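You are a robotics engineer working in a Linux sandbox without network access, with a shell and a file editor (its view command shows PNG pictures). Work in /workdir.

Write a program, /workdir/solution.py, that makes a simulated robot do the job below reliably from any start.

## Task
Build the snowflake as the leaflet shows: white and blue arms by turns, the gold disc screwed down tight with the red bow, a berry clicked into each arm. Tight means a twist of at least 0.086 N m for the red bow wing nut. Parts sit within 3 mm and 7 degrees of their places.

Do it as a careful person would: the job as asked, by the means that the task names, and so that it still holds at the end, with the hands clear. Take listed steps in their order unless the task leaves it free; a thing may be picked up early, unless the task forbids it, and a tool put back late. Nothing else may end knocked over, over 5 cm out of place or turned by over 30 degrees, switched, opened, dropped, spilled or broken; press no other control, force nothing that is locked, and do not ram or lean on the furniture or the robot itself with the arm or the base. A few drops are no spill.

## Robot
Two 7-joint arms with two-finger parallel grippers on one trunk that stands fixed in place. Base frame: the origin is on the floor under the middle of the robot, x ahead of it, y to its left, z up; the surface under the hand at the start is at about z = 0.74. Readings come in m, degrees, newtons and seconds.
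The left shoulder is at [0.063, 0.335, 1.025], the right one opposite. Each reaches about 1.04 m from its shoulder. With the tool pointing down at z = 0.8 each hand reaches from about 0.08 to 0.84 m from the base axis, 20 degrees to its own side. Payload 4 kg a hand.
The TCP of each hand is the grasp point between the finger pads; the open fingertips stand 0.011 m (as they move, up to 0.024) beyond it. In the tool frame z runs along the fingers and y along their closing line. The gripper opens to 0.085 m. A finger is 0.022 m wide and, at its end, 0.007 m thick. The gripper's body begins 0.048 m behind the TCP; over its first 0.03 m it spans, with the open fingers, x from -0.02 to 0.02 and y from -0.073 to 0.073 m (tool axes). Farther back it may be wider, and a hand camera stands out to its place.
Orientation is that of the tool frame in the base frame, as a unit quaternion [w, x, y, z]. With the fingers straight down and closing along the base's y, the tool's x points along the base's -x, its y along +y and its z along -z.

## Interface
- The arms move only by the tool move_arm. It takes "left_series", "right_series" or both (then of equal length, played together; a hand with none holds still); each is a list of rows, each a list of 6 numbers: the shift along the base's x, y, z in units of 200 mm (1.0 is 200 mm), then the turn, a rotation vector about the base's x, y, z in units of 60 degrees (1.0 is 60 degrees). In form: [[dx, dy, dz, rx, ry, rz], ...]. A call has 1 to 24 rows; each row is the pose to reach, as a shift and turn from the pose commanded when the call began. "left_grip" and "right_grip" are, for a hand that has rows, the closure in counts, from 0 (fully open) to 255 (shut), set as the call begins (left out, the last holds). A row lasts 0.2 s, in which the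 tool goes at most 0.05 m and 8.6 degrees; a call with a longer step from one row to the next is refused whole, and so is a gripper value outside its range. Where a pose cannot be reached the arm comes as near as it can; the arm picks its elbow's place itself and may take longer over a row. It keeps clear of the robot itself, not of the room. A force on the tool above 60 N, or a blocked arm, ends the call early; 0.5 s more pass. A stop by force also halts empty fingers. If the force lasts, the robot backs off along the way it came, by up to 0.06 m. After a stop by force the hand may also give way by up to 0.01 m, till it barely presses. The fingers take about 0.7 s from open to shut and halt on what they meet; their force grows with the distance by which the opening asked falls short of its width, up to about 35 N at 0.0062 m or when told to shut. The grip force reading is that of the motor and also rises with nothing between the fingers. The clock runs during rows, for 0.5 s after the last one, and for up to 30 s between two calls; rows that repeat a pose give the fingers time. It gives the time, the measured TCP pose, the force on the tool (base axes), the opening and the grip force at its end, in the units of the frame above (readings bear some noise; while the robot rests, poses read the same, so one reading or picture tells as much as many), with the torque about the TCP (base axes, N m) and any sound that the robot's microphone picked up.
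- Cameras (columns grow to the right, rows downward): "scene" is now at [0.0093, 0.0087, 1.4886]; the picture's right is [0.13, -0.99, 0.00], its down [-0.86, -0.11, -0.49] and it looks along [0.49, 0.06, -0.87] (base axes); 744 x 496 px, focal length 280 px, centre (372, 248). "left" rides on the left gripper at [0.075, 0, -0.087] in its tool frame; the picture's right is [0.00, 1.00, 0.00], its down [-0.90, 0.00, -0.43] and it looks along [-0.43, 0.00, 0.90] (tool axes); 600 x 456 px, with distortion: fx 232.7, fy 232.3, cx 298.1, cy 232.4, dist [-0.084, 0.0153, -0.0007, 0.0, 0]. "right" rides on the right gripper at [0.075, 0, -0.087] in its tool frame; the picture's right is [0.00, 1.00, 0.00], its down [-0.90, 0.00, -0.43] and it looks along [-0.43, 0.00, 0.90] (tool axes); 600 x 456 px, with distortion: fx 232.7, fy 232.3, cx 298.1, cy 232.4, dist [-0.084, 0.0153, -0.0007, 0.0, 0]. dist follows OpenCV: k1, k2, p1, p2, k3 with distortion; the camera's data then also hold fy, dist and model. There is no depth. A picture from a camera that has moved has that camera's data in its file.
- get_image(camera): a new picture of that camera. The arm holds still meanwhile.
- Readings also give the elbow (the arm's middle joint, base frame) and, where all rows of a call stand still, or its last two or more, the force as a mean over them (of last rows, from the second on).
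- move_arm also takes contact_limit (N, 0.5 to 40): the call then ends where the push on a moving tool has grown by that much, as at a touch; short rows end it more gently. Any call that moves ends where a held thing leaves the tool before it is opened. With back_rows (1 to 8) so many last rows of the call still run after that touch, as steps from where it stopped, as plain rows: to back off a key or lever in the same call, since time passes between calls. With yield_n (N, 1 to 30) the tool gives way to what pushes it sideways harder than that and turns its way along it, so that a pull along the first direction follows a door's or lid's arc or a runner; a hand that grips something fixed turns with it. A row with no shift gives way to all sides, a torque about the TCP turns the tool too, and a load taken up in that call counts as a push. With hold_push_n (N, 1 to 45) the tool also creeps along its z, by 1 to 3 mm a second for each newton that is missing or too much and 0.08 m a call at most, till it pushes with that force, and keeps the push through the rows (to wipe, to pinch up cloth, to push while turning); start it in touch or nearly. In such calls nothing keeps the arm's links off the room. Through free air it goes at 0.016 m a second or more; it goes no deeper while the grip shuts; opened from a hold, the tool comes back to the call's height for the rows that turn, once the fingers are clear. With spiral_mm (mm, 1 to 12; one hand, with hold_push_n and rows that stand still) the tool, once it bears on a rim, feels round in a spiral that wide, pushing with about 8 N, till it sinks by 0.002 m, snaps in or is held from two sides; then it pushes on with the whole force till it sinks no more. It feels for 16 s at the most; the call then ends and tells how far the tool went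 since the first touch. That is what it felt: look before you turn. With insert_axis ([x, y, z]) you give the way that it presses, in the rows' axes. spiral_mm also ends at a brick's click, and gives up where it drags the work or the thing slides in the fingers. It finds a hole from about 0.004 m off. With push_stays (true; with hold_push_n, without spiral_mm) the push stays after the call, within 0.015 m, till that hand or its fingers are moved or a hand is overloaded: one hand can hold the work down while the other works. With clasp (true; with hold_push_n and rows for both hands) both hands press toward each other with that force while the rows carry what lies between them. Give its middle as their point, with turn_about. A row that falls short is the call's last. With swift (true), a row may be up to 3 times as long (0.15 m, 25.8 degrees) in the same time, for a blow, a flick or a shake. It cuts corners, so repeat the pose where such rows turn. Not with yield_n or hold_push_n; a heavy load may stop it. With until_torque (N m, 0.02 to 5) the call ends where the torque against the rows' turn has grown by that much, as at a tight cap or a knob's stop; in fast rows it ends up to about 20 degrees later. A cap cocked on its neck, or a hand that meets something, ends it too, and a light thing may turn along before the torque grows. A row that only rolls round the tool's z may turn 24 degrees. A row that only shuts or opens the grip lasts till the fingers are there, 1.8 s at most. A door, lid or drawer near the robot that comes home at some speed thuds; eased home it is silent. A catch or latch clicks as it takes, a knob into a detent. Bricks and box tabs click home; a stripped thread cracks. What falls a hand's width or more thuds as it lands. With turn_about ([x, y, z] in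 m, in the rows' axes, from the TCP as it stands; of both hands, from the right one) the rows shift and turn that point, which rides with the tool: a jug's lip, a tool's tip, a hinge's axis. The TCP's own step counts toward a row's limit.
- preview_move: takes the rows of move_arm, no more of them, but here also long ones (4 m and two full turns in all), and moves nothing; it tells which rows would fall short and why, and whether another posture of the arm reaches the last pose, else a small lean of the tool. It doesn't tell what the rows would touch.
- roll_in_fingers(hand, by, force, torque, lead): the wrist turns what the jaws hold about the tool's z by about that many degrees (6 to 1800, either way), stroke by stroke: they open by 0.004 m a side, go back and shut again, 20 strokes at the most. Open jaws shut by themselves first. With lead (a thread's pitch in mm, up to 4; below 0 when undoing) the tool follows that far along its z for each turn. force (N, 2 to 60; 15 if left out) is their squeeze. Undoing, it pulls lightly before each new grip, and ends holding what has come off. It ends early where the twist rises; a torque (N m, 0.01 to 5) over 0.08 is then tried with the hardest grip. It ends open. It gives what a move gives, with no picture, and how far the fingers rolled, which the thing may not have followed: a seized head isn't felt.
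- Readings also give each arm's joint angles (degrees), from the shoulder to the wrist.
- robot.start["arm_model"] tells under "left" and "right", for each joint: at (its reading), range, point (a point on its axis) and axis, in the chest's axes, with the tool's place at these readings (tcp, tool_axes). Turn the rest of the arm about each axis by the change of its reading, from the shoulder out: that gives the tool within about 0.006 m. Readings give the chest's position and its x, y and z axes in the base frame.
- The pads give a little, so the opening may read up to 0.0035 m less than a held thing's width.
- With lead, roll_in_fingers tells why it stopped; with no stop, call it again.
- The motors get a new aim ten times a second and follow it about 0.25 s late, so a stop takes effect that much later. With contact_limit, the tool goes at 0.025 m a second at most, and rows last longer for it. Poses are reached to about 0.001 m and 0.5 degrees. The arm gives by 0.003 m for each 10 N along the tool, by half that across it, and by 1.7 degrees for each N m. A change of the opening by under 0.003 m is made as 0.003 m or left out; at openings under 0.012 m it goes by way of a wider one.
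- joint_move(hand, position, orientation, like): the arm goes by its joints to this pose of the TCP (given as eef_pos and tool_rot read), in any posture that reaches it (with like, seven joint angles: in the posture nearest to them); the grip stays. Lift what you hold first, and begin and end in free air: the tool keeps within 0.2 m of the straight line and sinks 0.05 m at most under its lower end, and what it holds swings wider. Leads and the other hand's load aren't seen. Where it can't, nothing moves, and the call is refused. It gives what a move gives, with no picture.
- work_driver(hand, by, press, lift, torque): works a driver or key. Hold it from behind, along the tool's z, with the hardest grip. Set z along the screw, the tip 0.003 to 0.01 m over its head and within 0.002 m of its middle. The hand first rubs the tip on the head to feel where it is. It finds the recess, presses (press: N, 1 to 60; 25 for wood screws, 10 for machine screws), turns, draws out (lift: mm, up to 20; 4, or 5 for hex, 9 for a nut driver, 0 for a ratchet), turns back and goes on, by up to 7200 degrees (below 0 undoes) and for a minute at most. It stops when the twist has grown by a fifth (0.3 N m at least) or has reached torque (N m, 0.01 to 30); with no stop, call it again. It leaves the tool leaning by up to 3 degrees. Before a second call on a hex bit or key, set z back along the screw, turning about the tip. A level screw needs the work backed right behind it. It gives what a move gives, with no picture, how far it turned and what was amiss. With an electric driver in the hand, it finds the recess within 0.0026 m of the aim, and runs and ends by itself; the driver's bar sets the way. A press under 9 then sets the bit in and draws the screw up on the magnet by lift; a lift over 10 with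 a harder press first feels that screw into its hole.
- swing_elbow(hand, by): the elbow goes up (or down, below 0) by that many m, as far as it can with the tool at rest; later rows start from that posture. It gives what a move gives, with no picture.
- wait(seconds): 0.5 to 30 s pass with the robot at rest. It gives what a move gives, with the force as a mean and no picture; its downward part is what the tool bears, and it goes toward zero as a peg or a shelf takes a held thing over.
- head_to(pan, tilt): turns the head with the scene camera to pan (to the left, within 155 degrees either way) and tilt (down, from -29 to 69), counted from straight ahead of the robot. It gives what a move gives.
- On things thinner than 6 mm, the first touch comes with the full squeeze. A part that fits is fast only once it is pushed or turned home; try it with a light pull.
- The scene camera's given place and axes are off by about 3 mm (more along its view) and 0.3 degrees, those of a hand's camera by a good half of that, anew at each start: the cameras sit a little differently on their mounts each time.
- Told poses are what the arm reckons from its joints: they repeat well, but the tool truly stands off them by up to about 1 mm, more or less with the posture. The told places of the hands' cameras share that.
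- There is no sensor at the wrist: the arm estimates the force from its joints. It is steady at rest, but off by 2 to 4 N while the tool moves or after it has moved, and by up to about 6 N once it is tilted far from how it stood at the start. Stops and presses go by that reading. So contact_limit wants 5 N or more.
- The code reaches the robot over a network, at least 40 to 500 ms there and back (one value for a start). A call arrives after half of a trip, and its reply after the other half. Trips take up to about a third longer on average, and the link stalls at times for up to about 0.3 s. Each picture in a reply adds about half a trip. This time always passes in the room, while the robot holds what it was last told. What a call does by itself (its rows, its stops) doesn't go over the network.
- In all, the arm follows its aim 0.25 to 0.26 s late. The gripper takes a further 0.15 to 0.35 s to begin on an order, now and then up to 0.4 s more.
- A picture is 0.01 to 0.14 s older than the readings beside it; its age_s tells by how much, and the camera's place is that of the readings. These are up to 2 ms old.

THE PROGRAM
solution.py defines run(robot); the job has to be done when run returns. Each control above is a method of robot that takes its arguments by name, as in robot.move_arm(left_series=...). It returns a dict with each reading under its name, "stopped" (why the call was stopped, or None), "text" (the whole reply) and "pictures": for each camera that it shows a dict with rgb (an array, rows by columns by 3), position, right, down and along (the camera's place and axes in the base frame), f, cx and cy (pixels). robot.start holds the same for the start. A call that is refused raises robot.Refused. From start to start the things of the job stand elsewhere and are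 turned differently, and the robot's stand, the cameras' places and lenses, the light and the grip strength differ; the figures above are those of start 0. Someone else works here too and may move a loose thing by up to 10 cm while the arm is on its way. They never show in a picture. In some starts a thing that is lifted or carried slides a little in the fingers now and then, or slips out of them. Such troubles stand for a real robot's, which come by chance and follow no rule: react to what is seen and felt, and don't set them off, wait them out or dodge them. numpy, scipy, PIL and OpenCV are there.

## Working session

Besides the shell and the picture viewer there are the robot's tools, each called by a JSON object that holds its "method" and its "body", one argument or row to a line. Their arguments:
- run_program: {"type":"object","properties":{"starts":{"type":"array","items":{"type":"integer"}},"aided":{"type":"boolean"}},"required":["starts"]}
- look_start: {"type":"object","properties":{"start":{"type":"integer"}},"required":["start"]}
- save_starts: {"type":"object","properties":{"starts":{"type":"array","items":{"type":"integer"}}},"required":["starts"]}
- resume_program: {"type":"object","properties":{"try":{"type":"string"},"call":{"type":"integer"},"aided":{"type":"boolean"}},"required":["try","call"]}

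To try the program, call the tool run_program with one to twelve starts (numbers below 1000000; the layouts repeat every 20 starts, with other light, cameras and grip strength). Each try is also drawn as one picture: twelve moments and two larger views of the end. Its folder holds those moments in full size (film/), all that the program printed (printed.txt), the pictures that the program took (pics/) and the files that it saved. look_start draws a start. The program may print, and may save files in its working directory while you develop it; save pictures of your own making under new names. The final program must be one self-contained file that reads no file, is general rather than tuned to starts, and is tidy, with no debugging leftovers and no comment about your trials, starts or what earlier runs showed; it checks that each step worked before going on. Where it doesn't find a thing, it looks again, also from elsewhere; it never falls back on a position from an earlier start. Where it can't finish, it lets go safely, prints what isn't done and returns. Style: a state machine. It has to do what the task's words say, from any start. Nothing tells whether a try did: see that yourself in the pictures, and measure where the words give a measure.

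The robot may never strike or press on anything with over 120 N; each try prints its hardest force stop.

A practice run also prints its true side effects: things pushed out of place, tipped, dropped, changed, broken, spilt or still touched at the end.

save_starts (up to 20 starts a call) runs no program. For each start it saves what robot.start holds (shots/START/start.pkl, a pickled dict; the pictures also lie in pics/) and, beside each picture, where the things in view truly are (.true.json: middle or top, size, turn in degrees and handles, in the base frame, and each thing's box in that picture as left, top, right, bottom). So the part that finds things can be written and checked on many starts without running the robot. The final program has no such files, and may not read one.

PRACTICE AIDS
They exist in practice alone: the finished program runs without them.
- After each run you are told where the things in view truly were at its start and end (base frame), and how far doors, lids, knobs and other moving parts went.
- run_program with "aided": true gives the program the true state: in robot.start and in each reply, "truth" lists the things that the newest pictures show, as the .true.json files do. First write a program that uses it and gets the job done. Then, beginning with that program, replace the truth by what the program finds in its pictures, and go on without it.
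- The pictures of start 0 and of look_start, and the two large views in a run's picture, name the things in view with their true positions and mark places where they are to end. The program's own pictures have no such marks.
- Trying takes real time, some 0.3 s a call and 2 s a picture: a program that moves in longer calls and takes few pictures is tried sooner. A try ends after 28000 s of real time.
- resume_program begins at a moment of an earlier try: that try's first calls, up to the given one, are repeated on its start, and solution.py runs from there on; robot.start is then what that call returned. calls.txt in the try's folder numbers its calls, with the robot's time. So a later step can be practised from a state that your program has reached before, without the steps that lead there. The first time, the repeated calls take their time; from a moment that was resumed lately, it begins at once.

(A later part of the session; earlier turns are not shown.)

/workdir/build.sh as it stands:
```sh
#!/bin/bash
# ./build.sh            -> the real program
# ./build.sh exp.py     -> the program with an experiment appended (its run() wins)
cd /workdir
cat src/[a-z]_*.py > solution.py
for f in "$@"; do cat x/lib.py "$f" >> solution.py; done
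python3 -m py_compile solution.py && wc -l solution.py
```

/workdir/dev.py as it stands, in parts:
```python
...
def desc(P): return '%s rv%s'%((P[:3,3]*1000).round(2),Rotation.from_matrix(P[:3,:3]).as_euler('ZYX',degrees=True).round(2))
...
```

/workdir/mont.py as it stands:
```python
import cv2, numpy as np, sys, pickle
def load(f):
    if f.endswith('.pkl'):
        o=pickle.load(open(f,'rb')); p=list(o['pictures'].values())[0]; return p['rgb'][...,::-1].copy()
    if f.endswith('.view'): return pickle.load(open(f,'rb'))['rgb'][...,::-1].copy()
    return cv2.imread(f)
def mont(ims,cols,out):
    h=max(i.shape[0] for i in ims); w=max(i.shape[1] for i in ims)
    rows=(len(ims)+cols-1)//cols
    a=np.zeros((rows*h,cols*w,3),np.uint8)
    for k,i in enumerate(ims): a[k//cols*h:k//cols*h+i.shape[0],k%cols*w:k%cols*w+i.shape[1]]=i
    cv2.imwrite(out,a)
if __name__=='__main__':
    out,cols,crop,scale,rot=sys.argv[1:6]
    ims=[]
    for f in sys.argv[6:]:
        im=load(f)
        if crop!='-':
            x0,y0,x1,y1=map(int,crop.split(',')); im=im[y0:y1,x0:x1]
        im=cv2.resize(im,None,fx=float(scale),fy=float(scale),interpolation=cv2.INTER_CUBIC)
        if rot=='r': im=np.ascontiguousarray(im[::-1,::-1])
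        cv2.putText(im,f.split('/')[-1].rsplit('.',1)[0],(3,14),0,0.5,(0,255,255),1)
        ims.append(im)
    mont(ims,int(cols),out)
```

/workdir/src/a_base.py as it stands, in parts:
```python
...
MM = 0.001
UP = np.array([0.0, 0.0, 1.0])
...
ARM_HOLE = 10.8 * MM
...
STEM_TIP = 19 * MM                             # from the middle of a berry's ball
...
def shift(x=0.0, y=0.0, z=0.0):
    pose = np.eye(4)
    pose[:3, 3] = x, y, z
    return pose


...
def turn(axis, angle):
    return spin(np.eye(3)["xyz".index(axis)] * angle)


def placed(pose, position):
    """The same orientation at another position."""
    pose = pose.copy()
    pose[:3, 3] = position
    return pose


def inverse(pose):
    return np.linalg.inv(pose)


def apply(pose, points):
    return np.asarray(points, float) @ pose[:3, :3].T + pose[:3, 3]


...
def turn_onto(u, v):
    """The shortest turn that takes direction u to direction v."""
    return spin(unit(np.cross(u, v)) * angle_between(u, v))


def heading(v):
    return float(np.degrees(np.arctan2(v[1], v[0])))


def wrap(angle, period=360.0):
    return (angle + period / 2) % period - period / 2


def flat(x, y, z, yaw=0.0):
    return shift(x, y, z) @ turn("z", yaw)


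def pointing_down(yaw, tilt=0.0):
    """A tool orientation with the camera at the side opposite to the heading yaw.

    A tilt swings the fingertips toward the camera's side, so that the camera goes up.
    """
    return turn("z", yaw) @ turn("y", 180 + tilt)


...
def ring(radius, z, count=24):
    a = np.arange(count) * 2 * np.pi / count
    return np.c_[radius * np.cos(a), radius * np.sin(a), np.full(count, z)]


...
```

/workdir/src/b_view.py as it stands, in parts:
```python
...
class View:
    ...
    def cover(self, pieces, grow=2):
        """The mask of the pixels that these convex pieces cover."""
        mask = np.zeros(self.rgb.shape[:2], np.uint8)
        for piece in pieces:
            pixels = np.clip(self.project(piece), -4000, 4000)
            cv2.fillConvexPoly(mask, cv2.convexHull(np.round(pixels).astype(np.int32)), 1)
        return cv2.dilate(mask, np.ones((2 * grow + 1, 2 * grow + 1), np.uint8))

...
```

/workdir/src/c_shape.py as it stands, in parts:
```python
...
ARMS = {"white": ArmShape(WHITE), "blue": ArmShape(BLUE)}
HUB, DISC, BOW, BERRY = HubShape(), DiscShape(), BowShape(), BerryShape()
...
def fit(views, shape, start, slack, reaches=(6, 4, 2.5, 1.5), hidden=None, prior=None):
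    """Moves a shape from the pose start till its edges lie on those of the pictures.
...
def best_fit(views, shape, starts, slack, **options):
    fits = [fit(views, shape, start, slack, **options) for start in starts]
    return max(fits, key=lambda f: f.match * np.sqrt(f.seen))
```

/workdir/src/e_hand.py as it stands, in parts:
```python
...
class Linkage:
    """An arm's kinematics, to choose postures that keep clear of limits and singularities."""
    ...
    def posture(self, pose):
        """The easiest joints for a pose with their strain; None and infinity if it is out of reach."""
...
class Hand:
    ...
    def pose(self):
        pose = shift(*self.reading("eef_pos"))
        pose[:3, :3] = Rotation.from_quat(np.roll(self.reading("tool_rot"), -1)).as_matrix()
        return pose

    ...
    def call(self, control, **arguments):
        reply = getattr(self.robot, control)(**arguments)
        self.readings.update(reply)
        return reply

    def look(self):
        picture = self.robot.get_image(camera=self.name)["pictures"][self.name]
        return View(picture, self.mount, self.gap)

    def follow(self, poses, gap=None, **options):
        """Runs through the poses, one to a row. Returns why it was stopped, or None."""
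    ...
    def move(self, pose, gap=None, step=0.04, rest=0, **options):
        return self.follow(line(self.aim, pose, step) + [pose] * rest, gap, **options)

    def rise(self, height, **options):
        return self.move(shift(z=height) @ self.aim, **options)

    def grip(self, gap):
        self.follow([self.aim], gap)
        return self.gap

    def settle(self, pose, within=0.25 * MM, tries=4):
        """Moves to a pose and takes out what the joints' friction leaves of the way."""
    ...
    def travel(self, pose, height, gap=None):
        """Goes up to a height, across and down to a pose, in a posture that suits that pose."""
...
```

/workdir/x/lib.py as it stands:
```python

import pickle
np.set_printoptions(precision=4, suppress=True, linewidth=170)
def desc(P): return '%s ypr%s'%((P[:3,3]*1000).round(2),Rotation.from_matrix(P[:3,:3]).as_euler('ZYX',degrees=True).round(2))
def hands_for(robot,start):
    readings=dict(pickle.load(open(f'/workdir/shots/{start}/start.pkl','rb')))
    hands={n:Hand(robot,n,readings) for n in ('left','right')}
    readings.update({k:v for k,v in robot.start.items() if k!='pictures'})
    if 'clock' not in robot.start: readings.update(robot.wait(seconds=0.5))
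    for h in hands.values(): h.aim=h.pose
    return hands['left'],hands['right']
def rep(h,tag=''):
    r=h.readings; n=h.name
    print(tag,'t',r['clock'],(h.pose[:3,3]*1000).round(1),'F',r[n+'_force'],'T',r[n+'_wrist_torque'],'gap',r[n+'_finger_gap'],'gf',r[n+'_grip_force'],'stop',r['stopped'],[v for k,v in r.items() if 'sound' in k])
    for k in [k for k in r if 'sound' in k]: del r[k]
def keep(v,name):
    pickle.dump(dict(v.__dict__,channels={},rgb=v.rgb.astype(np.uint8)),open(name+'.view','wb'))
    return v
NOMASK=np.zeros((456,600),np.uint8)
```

```bash
cd /workdir
tail -5 runs/013_start0/calls.txt; cat > x/e13.py <<'EOF'
def run(robot):
    L,h=hands_for(robot,0)
    def bow(tag):
        v=keep(h.look(),tag)
        b=best_fit([v],BOW,[flat(.377,0,z,a) for z in (.780,) for a in range(0,180,15)],(1,1,3,1,1,20),hidden=[NOMASK]); 
        print('bow',desc(b.pose),round(b.match,2)); return b
    def tz(): return h.readings['right_wrist_torque'][2]
    def roll(by,step=20,**kw):
        n=int(np.ceil(abs(by)/step)); a=h.aim
        return h.follow([placed(turn('z',by*(i+1)/n)@a,a[:3,3]) for i in range(n)],**kw)
    for k,(off,gap) in enumerate([(90,0.0),(0,0.0),(0,0.0)]):
        h.grip(0.055); b=bow(f's{k}')
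        yaw=heading(b.pose[:3,0])-off; yaw=wrap(yaw-220,180)+220
        cur=heading(-h.pose[:3,0])%360
        roll(yaw-cur,24); h.settle(placed(pointing_down(yaw),[.3770,.0005,.8075])); h.grip(gap)
        out=[]
        for i in range(10 if k==0 else 16):
            s=roll(-4); r=h.readings
            snd=[l for l in r['text'].split('\n') if not l.startswith(('left','right','chest','head','clock'))]
            out.append((round(heading(-h.pose[:3,0]),1),tz(),r['right_finger_gap'],*snd))
        print(k,h.readings['clock'],out)
    h.grip(0.055); h.rise(0.03); bow('z')
EOF
./build.sh x/e13.py
```

```text
262 459.3 s move_arm
263 460.4 s move_arm
264 462.1 s move_arm
265 463.1 s move_arm
266 463.5 s get_image
749 solution.py
```

{"method": "resume_program", "body": {
  "try": "013_start0",
  "call": 264
}}

```text
start 0: the program ran to its end; ended at 534 s after 62 calls; force stops 0; side effects: none; picture: runs/014_start0/film.png
truly, at the start (base frame, m): white snowflake arm middle [0.359, 0.386, 0.749], turned 97.0 degrees; blue snowflake arm middle [0.36, 0.235, 0.758], turned -90.0 degrees; white snowflake arm middle [0.36, 0.165, 0.758], turned -90.0 degrees; blue snowflake arm middle [0.346, -0.116, 0.758], turned -147.0 degrees; white snowflake arm middle [0.359, -0.235, 0.758], turned -90.0 degrees; blue snowflake arm middle [0.318, -0.333, 0.758], turned -173.0 degrees; gold cover disc middle [0.48, -0.19, 0.756], turned -90.0 degrees; red berry peg middle [0.464, 0.376, 0.746], turned 86.0 degrees; red berry peg middle [0.502, 0.276, 0.757], turned 70.0 degrees; red berry peg middle [0.58, 0.321, 0.746], turned -148.0 degrees; red berry peg middle [0.476, -0.054, 0.757], turned -78.0 degrees; red berry peg middle [0.416, -0.079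, 0.757], turned 156.0 degrees; red berry peg middle [0.478, 0.175, 0.765], turned -90.0 degrees; red bow wing nut middle [0.501, -0.264, 0.756], turned 73.0 degrees; snowflake hub middle [0.378, 0.0, 0.769], turned -90.0 degrees; snowflake work board middle [0.388, 0.0, 0.751], turned -90.0 degrees
truly, at the end (base frame, m): white snowflake arm middle [0.366, 0.393, 0.749], turned 94.0 degrees; blue snowflake arm middle [0.398, 0.235, 0.758], turned -99.0 degrees; white snowflake arm middle [0.387, 0.166, 0.758], turned -99.0 degrees; blue snowflake arm middle [0.328, -0.109, 0.758], turned -157.0 degrees; white snowflake arm middle [0.448, -0.012, 0.758], turned -100.0 degrees; blue snowflake arm middle [0.267, -0.319, 0.758], turned 178.0 degrees; gold cover disc middle [0.377, 0.001, 0.774], turned -96.0 degrees; red berry peg middle [0.464, 0.376, 0.746], turned 86.0 degrees; red berry peg middle [0.556, 0.246, 0.757], turned -29.0 degrees; red berry peg middle [0.613, 0.342, 0.747], turned -75.0 degrees; red berry peg middle [0.455, -0.069, 0.757], turned -178.0 degrees; red berry peg middle [0.396, -0.094, 0.757], turned -124.0 degrees; red berry peg middle [0.506, 0.156, 0.765], turned -99.0 degrees; red bow wing nut middle [0.378, 0.001, 0.788], turned -74.0 degrees; snowflake hub middle [0.378, 0.001, 0.769], turned -101.0 degrees; snowflake work board middle [0.388, -0.001, 0.751], turned -100.0 degrees
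bow [377.04   0.15 779.35] ypr[40.55  0.54  0.67] 0.86
0 479.9 [(126.6, 0.2, 0.042), (122.8, 0.42, 0.042), (119.3, 0.33, 0.042), (115.2, 0.36, 0.042), (111.6, 0.5, 0.042), (107.5, 0.52, 0.0423), (103.5, 0.58, 0.0423), (99.8, 0.6, 0.0423), (95.7, 0.55, 0.0423), (91.6, 0.62, 0.0423)]
bow [376.45   0.3  779.39] ypr[ 6.03 -0.37  0.8 ] 0.87
1 504.2 [(-177.4, 0.16, 0.0148), (178.4, 0.27, 0.0151), (174.7, 0.27, 0.0151), (171.3, 0.73, 0.0157), (167.4, 0.82, 0.016), (163.9, 1.09, 0.016), (159.5, 0.92, 0.0165), (155.8, 0.94, 0.0165), (152.0, 1.14, 0.0165), (147.5, 0.84, 0.0165), (143.6, 0.84, 0.0165), (139.8, 0.79, 0.0165), (136.5, 1.08, 0.0165), (131.8, 0.87, 0.0165), (128.0, 1.07, 0.0165), (124.5, 1.32, 0.0165)]
bow [376.71   0.04 779.58] ypr[140.35   0.15  -0.15] 0.93
2 530.0 [(136.7, 0.28, 0.0148), (132.8, 0.27, 0.0151), (129.0, 0.4, 0.0151), (125.8, 0.99, 0.0157), (122.9, 1.46, 0.0171), (119.3, 1.58, 0.0188), (115.2, 1.46, 0.0188), (111.2, 1.42, 0.0196), (107.2, 1.59, 0.0199), (104.0, 1.9, 0.0216), (99.4, 1.66, 0.0224), (95.5, 1.75, 0.0224), (91.5, 1.74, 0.0224), (88.1, 1.58, 0.0224), (83.7, 1.74, 0.0227), (79.1, 1.53, 0.0227)]
bow [376.96   0.7  779.02] ypr[105.45   0.47  -0.21] 0.92
```

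```bash
cd /workdir
cat > x/e14.py <<'EOF'
def snd(h): return [l for l in h.readings['text'].split('\n') if not l.startswith(('left','right','chest','head','clock'))]
def run(robot):
    h,R=hands_for(robot,0)
    R.grip(0.06); R.rise(0.06); R.travel(placed(pointing_down(0),[.33,-.45,.95]),0.9)
    h.travel(placed(pointing_down(0),[.478,.175,.83]),0.9,gap=0.03)
    v=keep(h.look(),'r0')
    b=fit([v],BERRY,flat(.478,.175,.7705),(3,3,.5,.5,.5,.01)); print('berry',desc(b.pose),b.matches)
    h.settle(placed(h.aim,b.pose[:3,3]+[0,0,0.0195]))
    v=keep(h.look(),'r1')
    b=fit([v],BERRY,b.pose,(3,3,.5,.5,.5,.01)); print('berry',desc(b.pose),b.matches)
    h.grip(0.012); rep(h,'grip')
    v=keep(h.look(),'r2')
    b=fit([v],BERRY,b.pose,(3,3,.3,.5,.5,.01)); print('berry',desc(b.pose),b.matches); g=inverse(v.tool)@b.pose; print('g',desc(g))
    h.rise(0.03,step=0.01); rep(h,'up')
    arm=flat(.448,0,.767)
    h.travel(placed(h.aim,[.458,0,.767+.019+.0195+.012]),0.84)
    def measure(tag):
        nonlocal arm
        v=keep(h.look(),tag)
        b=fit([v],BERRY,v.tool@g,(1,1,.3,5,5,.01),hidden=[NOMASK])
        hid=v.fingers|v.cover([apply(b.pose,p) for p in BERRY.pieces]+[apply(flat(.377,0,.767),p) for p in DISC.pieces]+[apply(flat(.377,0,.781),np.vstack([ring(.022,0),ring(.022,.014)]))])
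        a=fit([v],ARMS['white'],arm,(3,3,.5,1,1,3),hidden=[hid],prior=flat(.448,0,.767)); arm=a.pose
        tip=apply(b.pose,[0,0,-STEM_TIP]); hole=apply(arm,[ARM_HOLE,0,0])
        print(tag,'g',desc(inverse(v.tool)@b.pose),np.round(b.matches,2),'arm',desc(arm),np.round(a.matches,2),'tip-hole',((tip-hole)*1000).round(2))
        return tip-hole
    for name,off in [('a',(0,3)),('b',(0,2)),('c',(0,1.2)),('d',(0,0))]:
        for i in range(4):
            d=measure(f'{name}{i}')-np.array([*off,2.5])*MM
            if np.hypot(*d[:2])<0.3*MM and abs(d[2])<1*MM: break
            h.move(shift(*-d)@h.aim)
        top=h.aim
        for k in range(5):
            s=h.move(shift(z=-0.002)@h.aim,rest=2); r=h.readings
            print(name,k,(h.pose[:3,3]*1000).round(1),r['left_mean force'],r['left_finger_gap'],snd(h))
            if r['left_mean force'][2]>6: break
        d=measure(f'{name}z')
        if d[2]<-3*MM: break
        h.move(top)
    for k in range(10):
        s=h.move(shift(z=-0.0015)@h.aim,rest=2); r=h.readings
        print('push',k,(h.pose[:3,3]*1000).round(1),r['left_mean force'],r['left_finger_gap'],snd(h))
        if r['left_mean force'][2]>28: break
    measure('y')
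    h.grip(0.03); h.rise(0.02); keep(h.look(),'z')
EOF
./build.sh x/e14.py
```

```text
771 solution.py
```

{"method": "resume_program", "body": {
  "try": "013_start0",
  "call": 264
}}

```text
start 0: the program ran to its end; ended at 547 s after 61 calls; force stops 0; side effects: none; picture: runs/015_start0/film.png
truly, at the start (base frame, m): white snowflake arm middle [0.359, 0.386, 0.749], turned 97.0 degrees; blue snowflake arm middle [0.36, 0.235, 0.758], turned -90.0 degrees; white snowflake arm middle [0.36, 0.165, 0.758], turned -90.0 degrees; blue snowflake arm middle [0.346, -0.116, 0.758], turned -147.0 degrees; white snowflake arm middle [0.359, -0.235, 0.758], turned -90.0 degrees; blue snowflake arm middle [0.318, -0.333, 0.758], turned -173.0 degrees; gold cover disc middle [0.48, -0.19, 0.756], turned -90.0 degrees; red berry peg middle [0.464, 0.376, 0.746], turned 86.0 degrees; red berry peg middle [0.502, 0.276, 0.757], turned 70.0 degrees; red berry peg middle [0.58, 0.321, 0.746], turned -148.0 degrees; red berry peg middle [0.476, -0.054, 0.757], turned -78.0 degrees; red berry peg middle [0.416, -0.079, 0.757], turned 156.0 degrees; red berry peg middle [0.478, 0.175, 0.765], turned -90.0 degrees; red bow wing nut middle [0.501, -0.264, 0.756], turned 73.0 degrees; snowflake hub middle [0.378, 0.0, 0.769], turned -90.0 degrees; snowflake work board middle [0.388, 0.0, 0.751], turned -90.0 degrees
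truly, at the end (base frame, m): white snowflake arm middle [0.359, 0.386, 0.749], turned 97.0 degrees; blue snowflake arm middle [0.36, 0.235, 0.758], turned -90.0 degrees; white snowflake arm middle [0.36, 0.165, 0.758], turned -90.0 degrees; blue snowflake arm middle [0.346, -0.116, 0.758], turned -147.0 degrees; white snowflake arm middle [0.449, 0.002, 0.758], turned -87.0 degrees; blue snowflake arm middle [0.318, -0.333, 0.758], turned -173.0 degrees; gold cover disc middle [0.376, 0.0, 0.774], turned -84.0 degrees; red berry peg middle [0.515, 0.271, 0.757], turned -19.0 degrees; red berry peg middle [0.58, 0.321, 0.746], turned -148.0 degrees; red berry peg middle [0.462, -0.057, 0.757], turned -168.0 degrees; red berry peg middle [0.41, -0.092, 0.757], turned -114.0 degrees; red berry peg middle [0.457, 0.003, 0.769], turned -90.0 degrees; red bow wing nut middle [0.377, 0.0, 0.788], turned 42.0 degrees; snowflake work board middle [0.388, 0.0, 0.751], turned -90.0 degrees; snowflake hub middle [0.377, 0.0, 0.769], turned -90.0 degrees; snowflake leaflet middle [0.686, 0.003, 0.873], turned -101.0 degrees
  ] tip-hole [-0.63  3.04  2.23]
a2 g [ 0.02 -1.52 19.7 ] ypr[-179.93    1.05 -178.57] [0.79 0.43] arm [444.29  -2.07 767.61] ypr[ 0.39 -2.03  0.17] [0.81 1.  ] tip-hole [0.39 3.05 2.31]
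a3 g [ 0.07 -1.39 19.71] ypr[-179.93    1.48 -179.14] [0.88 0.39] arm [444.25  -2.   767.54] ypr[ 0.36 -2.13  0.2 ] [0.81 1.  ] tip-hole [0.53 2.92 2.36]
a 0 [454.3   1.9 806.8] [-1.29, 0.19, 1.05] 0.016 []
a 1 [454.3   1.7 805.5] [-1.39, -0.15, 1.75] 0.016 []
a 2 [454.4   1.6 805.3] [-1.86, 0.05, 4.3] 0.016 []
a 3 [454.8   1.4 805.2] [-2.32, -0.23, 7.59] 0.016 []
az g [-0.09 -1.51 19.68] ypr[-179.93    0.81 -178.87] [0.79 0.26] arm [444.29  -2.03 767.51] ypr[ 0.72 -2.   -0.1 ] [0.75 1.  ] tip-hole [ 0.26  2.14 -1.37]
b0 g [-0.15 -1.47 19.66] ypr[-179.94    0.56 -178.85] [0.77 0.39] arm [443.74  -1.02 767.55] ypr[ 0.97 -1.88  0.24] [0.86 1.  ] tip-hole [-0.28  2.24  2.52]
b1 g [-0.1  -1.34 19.68] ypr[-179.94    0.4  -178.19] [0.77 0.39] arm [443.69  -0.96 767.57] ypr[ 0.88 -2.18  0.28] [0.81 1.  ] tip-hole [-0.27  2.5   2.67]
b2 g [-0.02 -1.49 19.7 ] ypr[-179.94    0.59 -179.44] [0.81 0.43] arm [443.83  -1.42 767.61] ypr[ 1.15 -2.11  0.06] [0.83 1.  ] tip-hole [0.71 1.2  2.57]
b3 g [-0.12 -1.31 19.66] ypr[-179.95   -0.59 -179.39] [0.71 0.36] arm [443.77  -1.25 767.63] ypr[ 1.12 -2.09  0.01] [0.88 1.  ] tip-hole [-0.57  2.23  2.83]
b 0 [454.9   2.5 807.1] [-0.76, 0.41, 1.04] 0.016 []
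b 1 [455.1   2.  805.2] [-0.61, 0.63, 3.07] 0.016 []
b 2 [455.3   1.7 804.9] [-0.8, 0.7, 5.66] 0.016 []
b 3 [455.3   0.8 802.3] [-0.74, -0.77, 5.0] 0.016 []
b 4 [455.5   0.8 799.8] [-1.55, -0.15, 5.31] 0.016 []
bz g [-0.29 -1.58 19.67] ypr[-179.78    4.68 -176.18] [0.73 0.11] arm [444.09  -0.11 767.49] ypr[ 2.96 -1.94  0.21] [0.76 0.  ] tip-hole [ 2.46  0.06 -6.63]
push 0 [455.5   0.8 799.4] [-2.18, -0.01, 7.07] 0.016 []
push 1 [455.3   0.9 798.9] [-1.93, -0.13, 8.79] 0.016 []
push 2 [455.6   0.9 798.2] [-2.53, 0.27, 10.02] 0.016 []
push 3 [455.7   1.  797.9] [-2.72, 0.48, 10.78] 0.016 []
push 4 [455.6   1.1 794.2] [-1.33, 0.92, 11.05] 0.016 ['heard: snap']
push 5 [455.4   1.6 793.4] [-0.87, -0.19, 8.44] 0.016 []
push 6 [455.3   1.8 792.7] [-1.6, 1.5, 10.94] 0.0157 []
push 7 [455.4   1.7 792.5] [-2.21, 2.61, 13.39] 0.0157 []
push 8 [455.7   1.9 791.8] [-2.17, 2.14, 14.55] 0.0157 []
push 9 [455.9   1.6 789.3] [-1.8, 2.18, 15.27] 0.0157 []
y g [-1.5  -1.52 19.55] ypr[-179.95    0.04  179.61] [0.71 0.  ] arm [442.61  -0.31 767.39] ypr[ 3.11 -0.16  0.02] [0.95 0.  ] tip-hole [  3.88  -0.25 -17.3 ]
```

```bash
cd /workdir && head -10 runs/015_start0/printed.txt | cut -c1-220; python3 mont.py v/a.png 3 220,170,380,330 3 n runs/015_start0/{r1,r2,a3,bz,y,z}.view
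```

```text
berry [475.7  172.7  770.41] ypr[-0.  0. -0.] [np.float64(1.0), np.float64(0.0)]
berry [476.47 172.8  770.44] ypr[-0. -0. -0.] [np.float64(0.7083333333333334), np.float64(0.0)]
grip t 492.6 [476.8 173.  790.2] F [-1.1, 3.4, 1.3] T [-0.08, -0.13, 0.35] gap 0.016 gf 16.8 stop None []
berry [476.91 171.62 770.46] ypr[-0. -0. -0.] [np.float64(0.6470588235294118), np.float64(0.0)]
g [-0.26 -1.65 19.62] ypr[-179.95    0.04  179.61]
up t 494.8 [476.  171.7 820.3] F [-1.7, 0.6, -1.2] T [-0.32, -0.13, 0.34] gap 0.016 gf 17.2 stop None []
a0 g [-0.21 -1.52 19.62] ypr[-179.94    0.06 -178.16] [0.73 0.32] arm [444.23  -2.22 767.43] ypr[ 0.72 -0.74  0.27] [0.8 1. ] tip-hole [ 3.51  0.9  11.09]
a1 g [-0.15 -1.32 19.67] ypr[-179.94    0.28 -178.98] [0.69 0.32] arm [444.33  -2.03 767.61] ypr[ 0.57 -2.07  0.08] [0.85 1.  ] tip-hole [-0.63  3.04  2.23]
a2 g [ 0.02 -1.52 19.7 ] ypr[-179.93    1.05 -178.57] [0.79 0.43] arm [444.29  -2.07 767.61] ypr[ 0.39 -2.03  0.17] [0.81 1.  ] tip-hole [0.39 3.05 2.31]
a3 g [ 0.07 -1.39 19.71] ypr[-179.93    1.48 -179.14] [0.88 0.39] arm [444.25  -2.   767.54] ypr[ 0.36 -2.13  0.2 ] [0.81 1.  ] tip-hole [0.53 2.92 2.36]
```

View /workdir/v/a.png

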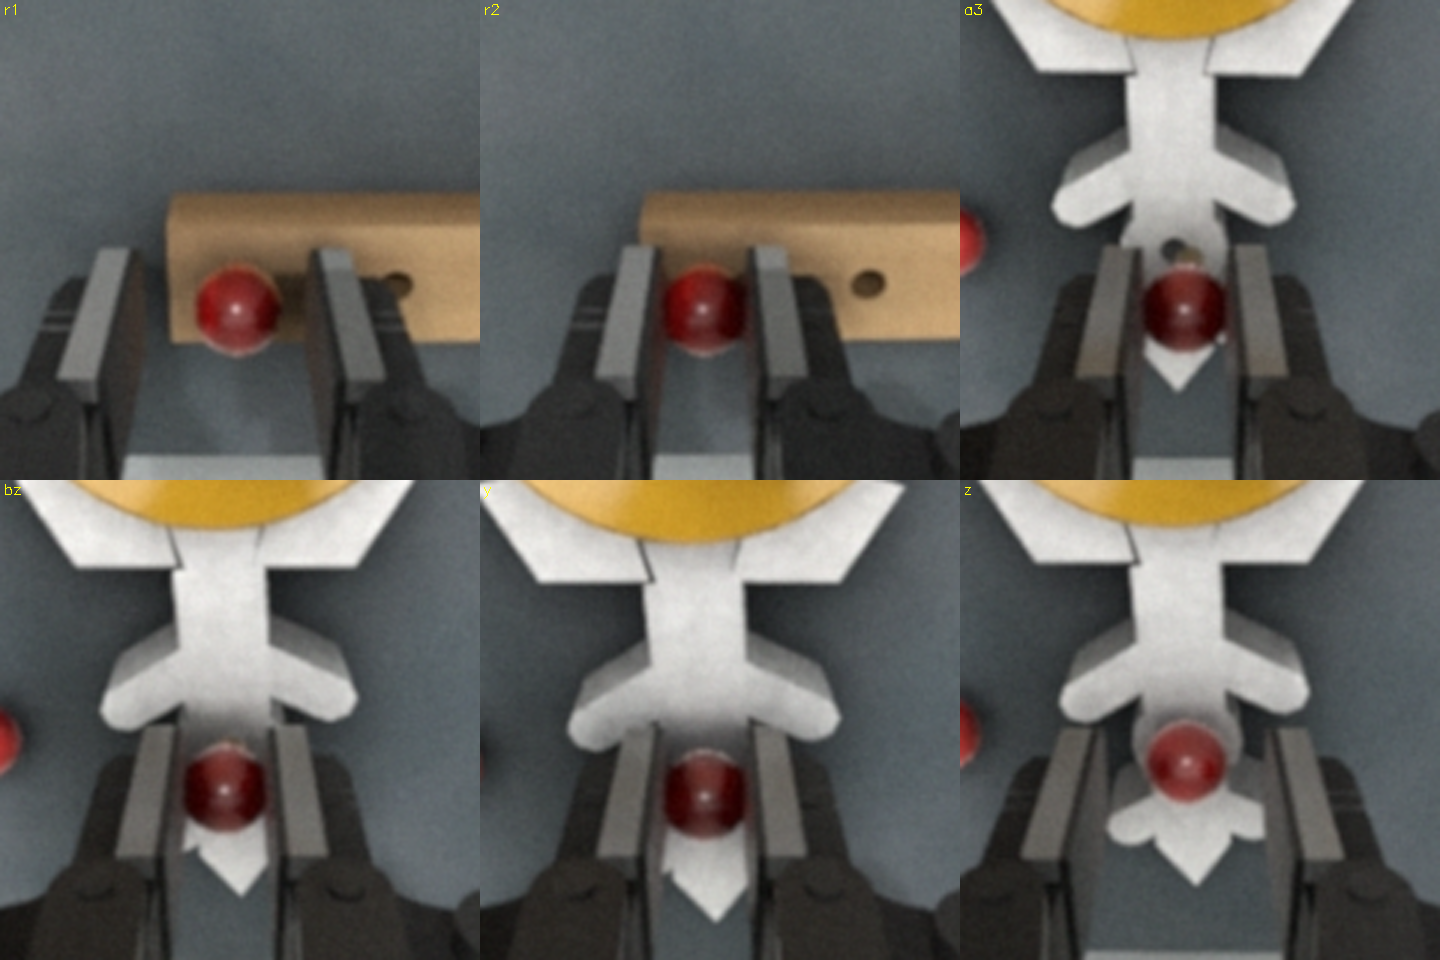

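```bash
cd /workdir
cat > x/t5.py <<'EOF'
import sys; sys.path.insert(0,'/workdir')
from dev import *
o=pickle.load(open('shots/0/start.pkl','rb'))
Ls={n:Linkage(o['arm_model'][n],np.array(o['chest position'])) for n in ('left','right')}
hubs=set()
for s in range(20):
    for f in glob.glob(f'shots/{s}/pics/*.true.json'):
        for t in json.load(open(f))['things']:
            if t['name']=='snowflake hub': hubs.add((s,*t['centre'][:2]))
print(sorted(hubs))
for hub in [(.378,0),(.378,-.15),(.578,-.15),(.578,.05)]:
  for tilt in (68,-35):
    for n in Ls:
        print(hub,tilt,n)
        for k in (0,2,3,4):
            p=np.array([hub[0]+.08*np.cos(k*np.pi/3),hub[1]+.08*np.sin(k*np.pi/3),.785])
            row=[]
            for az in range(-180,180,20):
                # az: heading in which the fingers point
                T=pointing_down(az+180 if tilt>0 else az,tilt); T=placed(T,p-T[:3,2]*0.02)
                q,c=Ls[n].posture(T); row.append('  . ' if q is None else '%4.1f'%c)
            print('   ',k,''.join(row))
print('     ',''.join('%4d'%a for a in range(-180,180,20)))
EOF
python3 x/t5.py
```

```text
[(0, 0.378, 0.0), (1, 0.578, -0.1), (2, 0.528, 0.05), (3, 0.378, -0.05), (4, 0.378, -0.05), (5, 0.378, 0.05), (6, 0.478, -0.15), (7, 0.478, -0.05), (8, 0.528, -0.05), (9, 0.378, 0.0), (10, 0.428, -0.05), (11, 0.528, -0.15), (12, 0.428, -0.1), (13, 0.428, 0.0), (14, 0.378, -0.05), (15, 0.478, -0.1), (16, 0.378, -0.1), (17, 0.428, 0.0), (18, 0.478, -0.05), (19, 0.428, -0.05)]
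(0.378, 0) 68 left
    0   .   .  0.3 0.0 0.0 0.0 1.3  .  1.4 0.0 0.0 0.0 0.3  .   .   .   .   . 
    2  1.4 0.4 0.4 0.3 0.0  .   .   .   .  1.2 0.1 0.4 0.4 0.4  .   .   .   . 
    3  0.9 0.2 0.4 0.1 0.7  .   .   .   .  0.0 0.2 0.4 0.3 1.7  .   .   .   . 
    4   .  0.4 0.0 0.1 0.0 1.5  .   .  0.7 0.0 0.2 0.0 1.2  .   .   .   .   . 
(0.378, 0) 68 right
    0   .   .   .   .   .   .  0.3 0.0 0.0 0.0 1.4  .  1.3 0.0 0.0 0.0 0.3  . 
    2   .   .   .   .   .   .  1.2 0.0 0.2 0.0 0.7  .   .  1.5 0.0 0.1 0.0 0.4
    3  0.9  .   .   .   .  1.7 0.3 0.4 0.2 0.0  .   .   .   .  0.7 0.1 0.4 0.2
    4  1.4  .   .   .   .  0.4 0.4 0.4 0.1 1.2  .   .   .   .  0.0 0.3 0.4 0.4
(0.378, 0) -35 left
    0  0.0 0.0 0.0 0.0 0.0 0.0 0.5 0.7 0.4 0.0 0.0 0.0 0.0 0.0 0.0 1.3 2.0 1.4
    2  0.0 0.0 0.0 0.0 0.6  .   .   .   .  1.4 0.2 0.0 0.0 0.0 0.0 0.0 0.0 0.0
    3  0.0 0.0 0.0 0.0 0.8  .   .   .  1.6 0.3 0.0 0.0 0.0 0.0 0.0 0.0 0.0 0.0
    4  0.0 0.0 0.0 0.0 0.0 0.6 1.2 1.1 0.0 0.0 0.0 0.0 0.0 0.0 0.0 0.3 0.2 0.0
(0.378, 0) -35 right
    0  0.0 1.4 2.0 1.3 0.0 0.0 0.0 0.0 0.0 0.0 0.4 0.7 0.5 0.0 0.0 0.0 0.0 0.0
    2  0.0 0.0 0.2 0.3 0.0 0.0 0.0 0.0 0.0 0.0 0.0 1.1 1.2 0.6 0.0 0.0 0.0 0.0
    3  0.0 0.0 0.0 0.0 0.0 0.0 0.0 0.0 0.0 0.3 1.6  .   .   .  0.8 0.0 0.0 0.0
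    4  0.0 0.0 0.0 0.0 0.0 0.0 0.0 0.0 0.2 1.4  .   .   .   .  0.6 0.0 0.0 0.0
(0.378, -0.15) 68 left
    0   .   .  0.9 0.0 0.0 0.0 0.1 0.1 0.0 0.0 0.0 1.1  .   .   .   .   .   . 
    2   .  0.4 0.0 0.1 0.0 1.4  .   .  0.5 0.0 0.2 0.0 1.9  .   .   .   .   . 
    3   .  0.1 0.0 0.0 0.0 1.3  .  0.8 0.0 0.1 0.0 0.6  .   .   .   .   .   . 
    4   .   .  0.0 0.0 0.0 0.0 0.4 0.0 0.0 0.0 0.0  .   .   .   .   .   .   . 
(0.378, -0.15) 68 right
    0   .   .   .   .  1.3 0.0 0.4 0.1 0.5  .   .   .  1.2 0.0 0.2 0.1 0.4  . 
    2  1.3  .   .   .  1.6 0.4 0.4 0.4 0.1 1.4  .   .   .   .  0.1 0.3 0.4 0.4
    3  0.4 1.4 1.8 1.1 0.4 0.4 0.4 0.4 0.9  .   .   .   .   .  0.5 0.4 0.4 0.4
    4  1.2 1.8 1.3 0.4 0.4 0.4 0.4 0.6  .   .   .   .   .  0.8 0.4 0.4 0.4 0.4
(0.378, -0.15) -35 left
    0   .  1.0 0.0 0.0 0.0 0.3 0.4 0.4 0.2 0.0 0.0 0.0 1.1  .   .   .   .   . 
    2  0.0 0.0 0.0 0.0 0.0 0.4 1.1 0.9 0.0 0.0 0.0 0.0 0.0 0.0 0.2 0.7 0.4 0.0
    3  0.0 0.0 0.0 0.0 0.0 0.4 0.4 0.4 0.0 0.0 0.0 0.0 0.0 1.1  .   .  2.4 0.2
    4  2.1 0.0 0.0 0.0 0.0 0.4 0.4 0.4 0.0 0.0 0.0 0.1  .   .   .   .   .   . 
(0.378, -0.15) -35 right
    0  0.0 0.0 0.0 0.0 0.0 0.0 0.0 0.0 0.4 1.7  .   .  0.9 0.0 0.0 0.0 0.0 0.0
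    2  0.0 0.0 0.0 0.0 0.0 0.0 0.0 0.0 0.4 1.9  .   .   .   .  0.6 0.0 0.0 0.0
    3  0.0 0.0 0.0 0.0 0.0 0.0 0.0 0.6  .   .   .   .   .   .  1.5 0.3 0.0 0.0
    4  0.0 0.0 0.0 0.0 0.0 0.0 0.4 1.8  .   .   .   .   .   .  0.6 0.0 0.0 0.0
(0.578, -0.15) 68 left
    0   .   .   .   .  0.1 0.0 0.0 0.0 0.0 0.0 0.0  .   .   .   .   .   .   . 
    2   .   .   .  0.0 0.0 0.0 0.0 0.1 0.0 0.0 0.0 0.0  .   .   .   .   .   . 
    3   .   .   .  0.0 0.0 0.0 0.0 0.0 0.0 0.0 0.0 1.5  .   .   .   .   .   . 
    4   .   .   .  0.7 0.0 0.0 0.0 0.0 0.0 0.0 0.3  .   .   .   .   .   .   . 
(0.578, -0.15) 68 right
    0   .   .   .   .   .   .  0.0 0.0 0.0 0.0 0.2 0.0 0.0 0.0 0.0  .   .   . 
    2   .   .   .   .   .  1.9 0.0 0.1 0.0 0.5 1.8 1.4 0.1 0.0 0.0 0.0  .   . 
    3   .   .   .   .  2.3 0.1 0.1 0.1 0.2  .   .   .  0.6 0.0 0.2 0.0 1.3  . 
    4   .   .   .   .  1.0 0.0 0.2 0.0 0.8  .   .  1.3 0.0 0.1 0.0 0.4  .   . 
(0.578, -0.15) -35 left
    0   .   .   .   .  0.5 0.0 0.1 0.4 0.4 0.0 0.2  .   .   .   .   .   .   . 
    2   .   .  0.2 0.0 0.0 0.0 0.4 0.5 0.4 0.0 0.0 0.0 0.3  .   .   .   .   . 
    3   .   .  0.1 0.0 0.0 0.0 0.4 0.4 0.4 0.0 0.0 0.0  .   .   .   .   .   . 
    4   .   .   .  0.3 0.0 0.0 0.4 0.4 0.0 0.0 0.1  .   .   .   .   .   .   . 
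(0.578, -0.15) -35 right
    0   .   .   .   .   .  0.0 0.0 0.0 0.0 0.4 0.4 0.4 0.0 0.0 0.0 0.4  .   . 
    2  2.3  .   .  1.7 0.0 0.0 0.0 0.0 0.0 0.3 0.4 0.4 0.0 0.0 0.0 0.0 0.0 0.0
    3  0.0 0.1 0.0 0.0 0.0 0.0 0.0 0.0 0.0 1.1 1.5 1.4 0.1 0.0 0.0 0.0 0.0 0.0
    4  0.3 0.4 0.0 0.0 0.0 0.0 0.0 0.0 0.1 1.0 1.1 0.3 0.0 0.0 0.0 0.0 0.0 0.0
(0.578, 0.05) 68 left
    0   .   .   .   .  0.0 0.0 0.0 0.0 0.0 0.0 0.0 0.0 1.2  .   .   .   .   . 
    2   .   .   .  0.0 0.0 0.0 0.0 1.5  .  1.0 0.0 0.1 0.0 0.4  .   .   .   . 
    3   .   .  1.0 0.0 0.1 0.0 0.8  .   .  0.4 0.0 0.0 0.0 2.3  .   .   .   . 
    4   .   .   .  0.0 0.0 0.0 0.0 0.8 0.4 0.0 0.0 0.0 1.1  .   .   .   .   . 
(0.578, 0.05) 68 right
    0   .   .   .   .   .   .   .  0.3 0.0 0.0 0.0 0.0 0.0 0.0 0.0  .   .   . 
    2   .   .   .   .   .   .   .  0.6 0.0 0.0 0.0 0.0 0.0 0.0 0.0 0.0  .   . 
    3   .   .   .   .   .   .  2.1 0.0 0.0 0.0 0.3 1.0 0.4 0.0 0.0 0.0 1.5  . 
    4   .   .   .   .   .   .  0.1 0.0 0.0 0.0 0.9 1.1 0.1 0.0 0.0 0.0  .   . 
(0.578, 0.05) -35 left
    0   .   .   .  0.7 0.0 0.0 0.0 0.4 0.4 0.4 0.0 0.0 0.0  .   .   .   .   . 
    2  1.4 0.0 0.0 0.0 0.0 0.0 0.0 0.6 0.6 0.3 0.0 0.0 0.0 0.0 0.0 0.3 1.9 2.4
    3  0.5 0.0 0.0 0.0 0.0 0.0 0.1 0.7 0.5 0.0 0.0 0.0 0.0 0.0 0.0 1.0 2.1 1.9
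    4   .  1.8 0.0 0.0 0.0 0.0 0.4 0.4 0.4 0.0 0.0 0.0 0.0 0.5  .   .   .   . 
(0.578, 0.05) -35 right
    0   .   .   .   .   .   .   .  0.0 0.0 0.0 0.4 0.4 0.1 0.0 0.0  .   .   . 
    2   .   .   .   .   .   .  1.8 0.0 0.0 0.0 0.4 0.4 0.4 0.0 0.0 0.0 0.7  . 
    3   .   .   .   .   .  0.5 0.0 0.0 0.0 0.0 0.4 0.4 0.4 0.0 0.0 0.0 0.0 0.3
    4   .   .   .   .  1.9 0.0 0.0 0.0 0.0 0.0 0.4 0.4 0.4 0.0 0.0 0.0 0.0 0.9
      -180-160-140-120-100 -80 -60 -40 -20   0  20  40  60  80 100 120 140 160
```

```bash
cd /workdir && cat > x/e15.py <<'EOF'
def snd(h): return [l for l in h.readings['text'].split('\n') if not l.startswith(('left','right','chest','head','clock'))]
def lying(x,y,z,az,dip=0): return flat(x,y,z,az+180)@turn('y',90-dip)
def stem(P): s=-P[:3,2]; return 'ball %s az %.1f dip %.1f'%((P[:3,3]*1000).round(1),heading(s),-np.degrees(np.arcsin(s[2])))
def run(robot):
    L,h=hands_for(robot,0)
    h.grip(0.06); h.rise(0.04)
    def find(tag,x,y):
        v=keep(h.look(),tag)
        b=best_fit([v],BERRY,[lying(x,y,.757,a,d) for a in range(0,360,20) for d in (0,17)],(5,5,.3,6,6,15)); print(tag,stem(b.pose),np.round(b.matches,2)); return b.pose
    h.travel(placed(pointing_down(60),[.41,-.09,.82]),0.84,gap=0.032)
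    B=find('f0',.405,-.09); az=heading(-B[:3,2])
    T=pointing_down(az+180); h.travel(placed(T,B[:3,3]+[0,0,.045]),0.82); B=find('f1',*B[:2,3])
    h.settle(placed(h.aim,B[:3,3]+[0,0,.019])); h.grip(0.013); rep(h,'grip')
    h.travel(placed(pointing_down(90+180),[.46,-.12,.757+.019+.0007]),0.80); h.grip(0.03); h.rise(0.03)
    B=find('f2',.46,-.12); h.call('wait',seconds=3); B=find('f3',*B[:2,3])
    az=heading(-B[:3,2]); G=np.array([-0.0058,0,0.0202])
    def grasp(B): T=pointing_down(az+180,55); return placed(T,B[:3,3]-T[:3,:3]@G)
    h.travel(shift(z=0.02)@grasp(B),0.82); rep(h,'tilted')
    v=keep(h.look(),'t0'); b=fit([v],BERRY,B,(3,3,.3,3,3,5)); B=b.pose; print(stem(B),b.matches); az=heading(-B[:3,2])
    h.settle(shift(z=0.004)@grasp(B)); s=h.move(shift(z=-0.004)@h.aim,contact_limit=6,step=0.002); rep(h,'low')
    v=keep(h.look(),'t1'); b=fit([v],BERRY,B,(3,3,.3,3,3,5)); B=b.pose; print(stem(B),b.matches)
    h.grip(0.013); rep(h,'grip')
    v=keep(h.look(),'t2'); b=fit([v],BERRY,B,(3,3,.3,3,3,5),hidden=[NOMASK]); print(stem(b.pose),b.matches); g=inverse(v.tool)@b.pose; print('g',g[:3,3]*1000,-g[:3,2])
    h.rise(0.04); rep(h,'up')
    arm=flat(.448,0,.767); hole=apply(arm,[ARM_HOLE,0,0])
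    def pose_for(g,tip,az):
        T=pointing_down(az,-35); T=turn_onto(T[:3,:3]@g[:3,2],UP)@T
        return placed(T,tip-T[:3,:3]@apply(g,[0,0,-STEM_TIP]))
    h.travel(pose_for(g,hole+[0,0,0.008],90),0.83); rep(h,'over')
    def measure(tag):
        nonlocal arm
        v=keep(h.look(),tag)
        b=fit([v],BERRY,v.tool@g,(.7,.7,.7,3,3,3),hidden=[NOMASK])
        hid=v.fingers|v.cover([apply(b.pose,p) for p in BERRY.pieces]+[apply(flat(.377,0,.767),p) for p in DISC.pieces]+[apply(flat(.377,0,.781),np.vstack([ring(.022,0),ring(.022,.014)]))])
        a=fit([v],ARMS['white'],arm,(3,3,.5,1,1,3),hidden=[hid],prior=flat(.448,0,.767)); arm=a.pose
        tip=apply(b.pose,[0,0,-STEM_TIP]); hole=apply(arm,[ARM_HOLE,0,0]); gg=inverse(v.tool)@b.pose
        print(tag,'g',(gg[:3,3]*1000).round(1),(-gg[:3,2]).round(3),np.round(b.matches,2),'arm',desc(arm),np.round(a.matches,2),'tip-hole',((tip-hole)*1000).round(2))
        return tip-hole
    for i in range(4):
        d=measure(f'a{i}')-np.array([0,0,2.5])*MM
        if np.hypot(*d[:2])<0.4*MM and abs(d[2])<1*MM: break
        h.move(shift(*-d)@h.aim)
    f0=h.call('wait',seconds=0.5)['right_mean force']; print(f0)
    for k in range(6):
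        s=h.move(shift(z=-0.0015)@h.aim,rest=2); r=h.readings
        print(k,(h.pose[:3,3]*1000).round(1),r['right_mean force'],r['right_finger_gap'],snd(h))
        if r['right_mean force'][2]-f0[2]>5: break
    measure('y')
    h.grip(0.028); measure('z'); h.move(h.aim@shift(z=-0.03))
    h.travel(placed(pointing_down(0),apply(arm,[ARM_HOLE,0,0.052])),0.82,gap=0.0)
    v=keep(h.look(),'p0')
    for k in range(14):
        s=h.move(shift(z=-0.002)@h.aim,rest=2); r=h.readings
        print('push',k,(h.pose[:3,3]*1000).round(1),r['right_mean force'],r['right_finger_gap'],snd(h))
        if r['right_mean force'][2]>18: break
    h.rise(0.03,gap=0.03); keep(h.look(),'p1')
EOF
./build.sh x/e15.py
```

```text
783 solution.py
```

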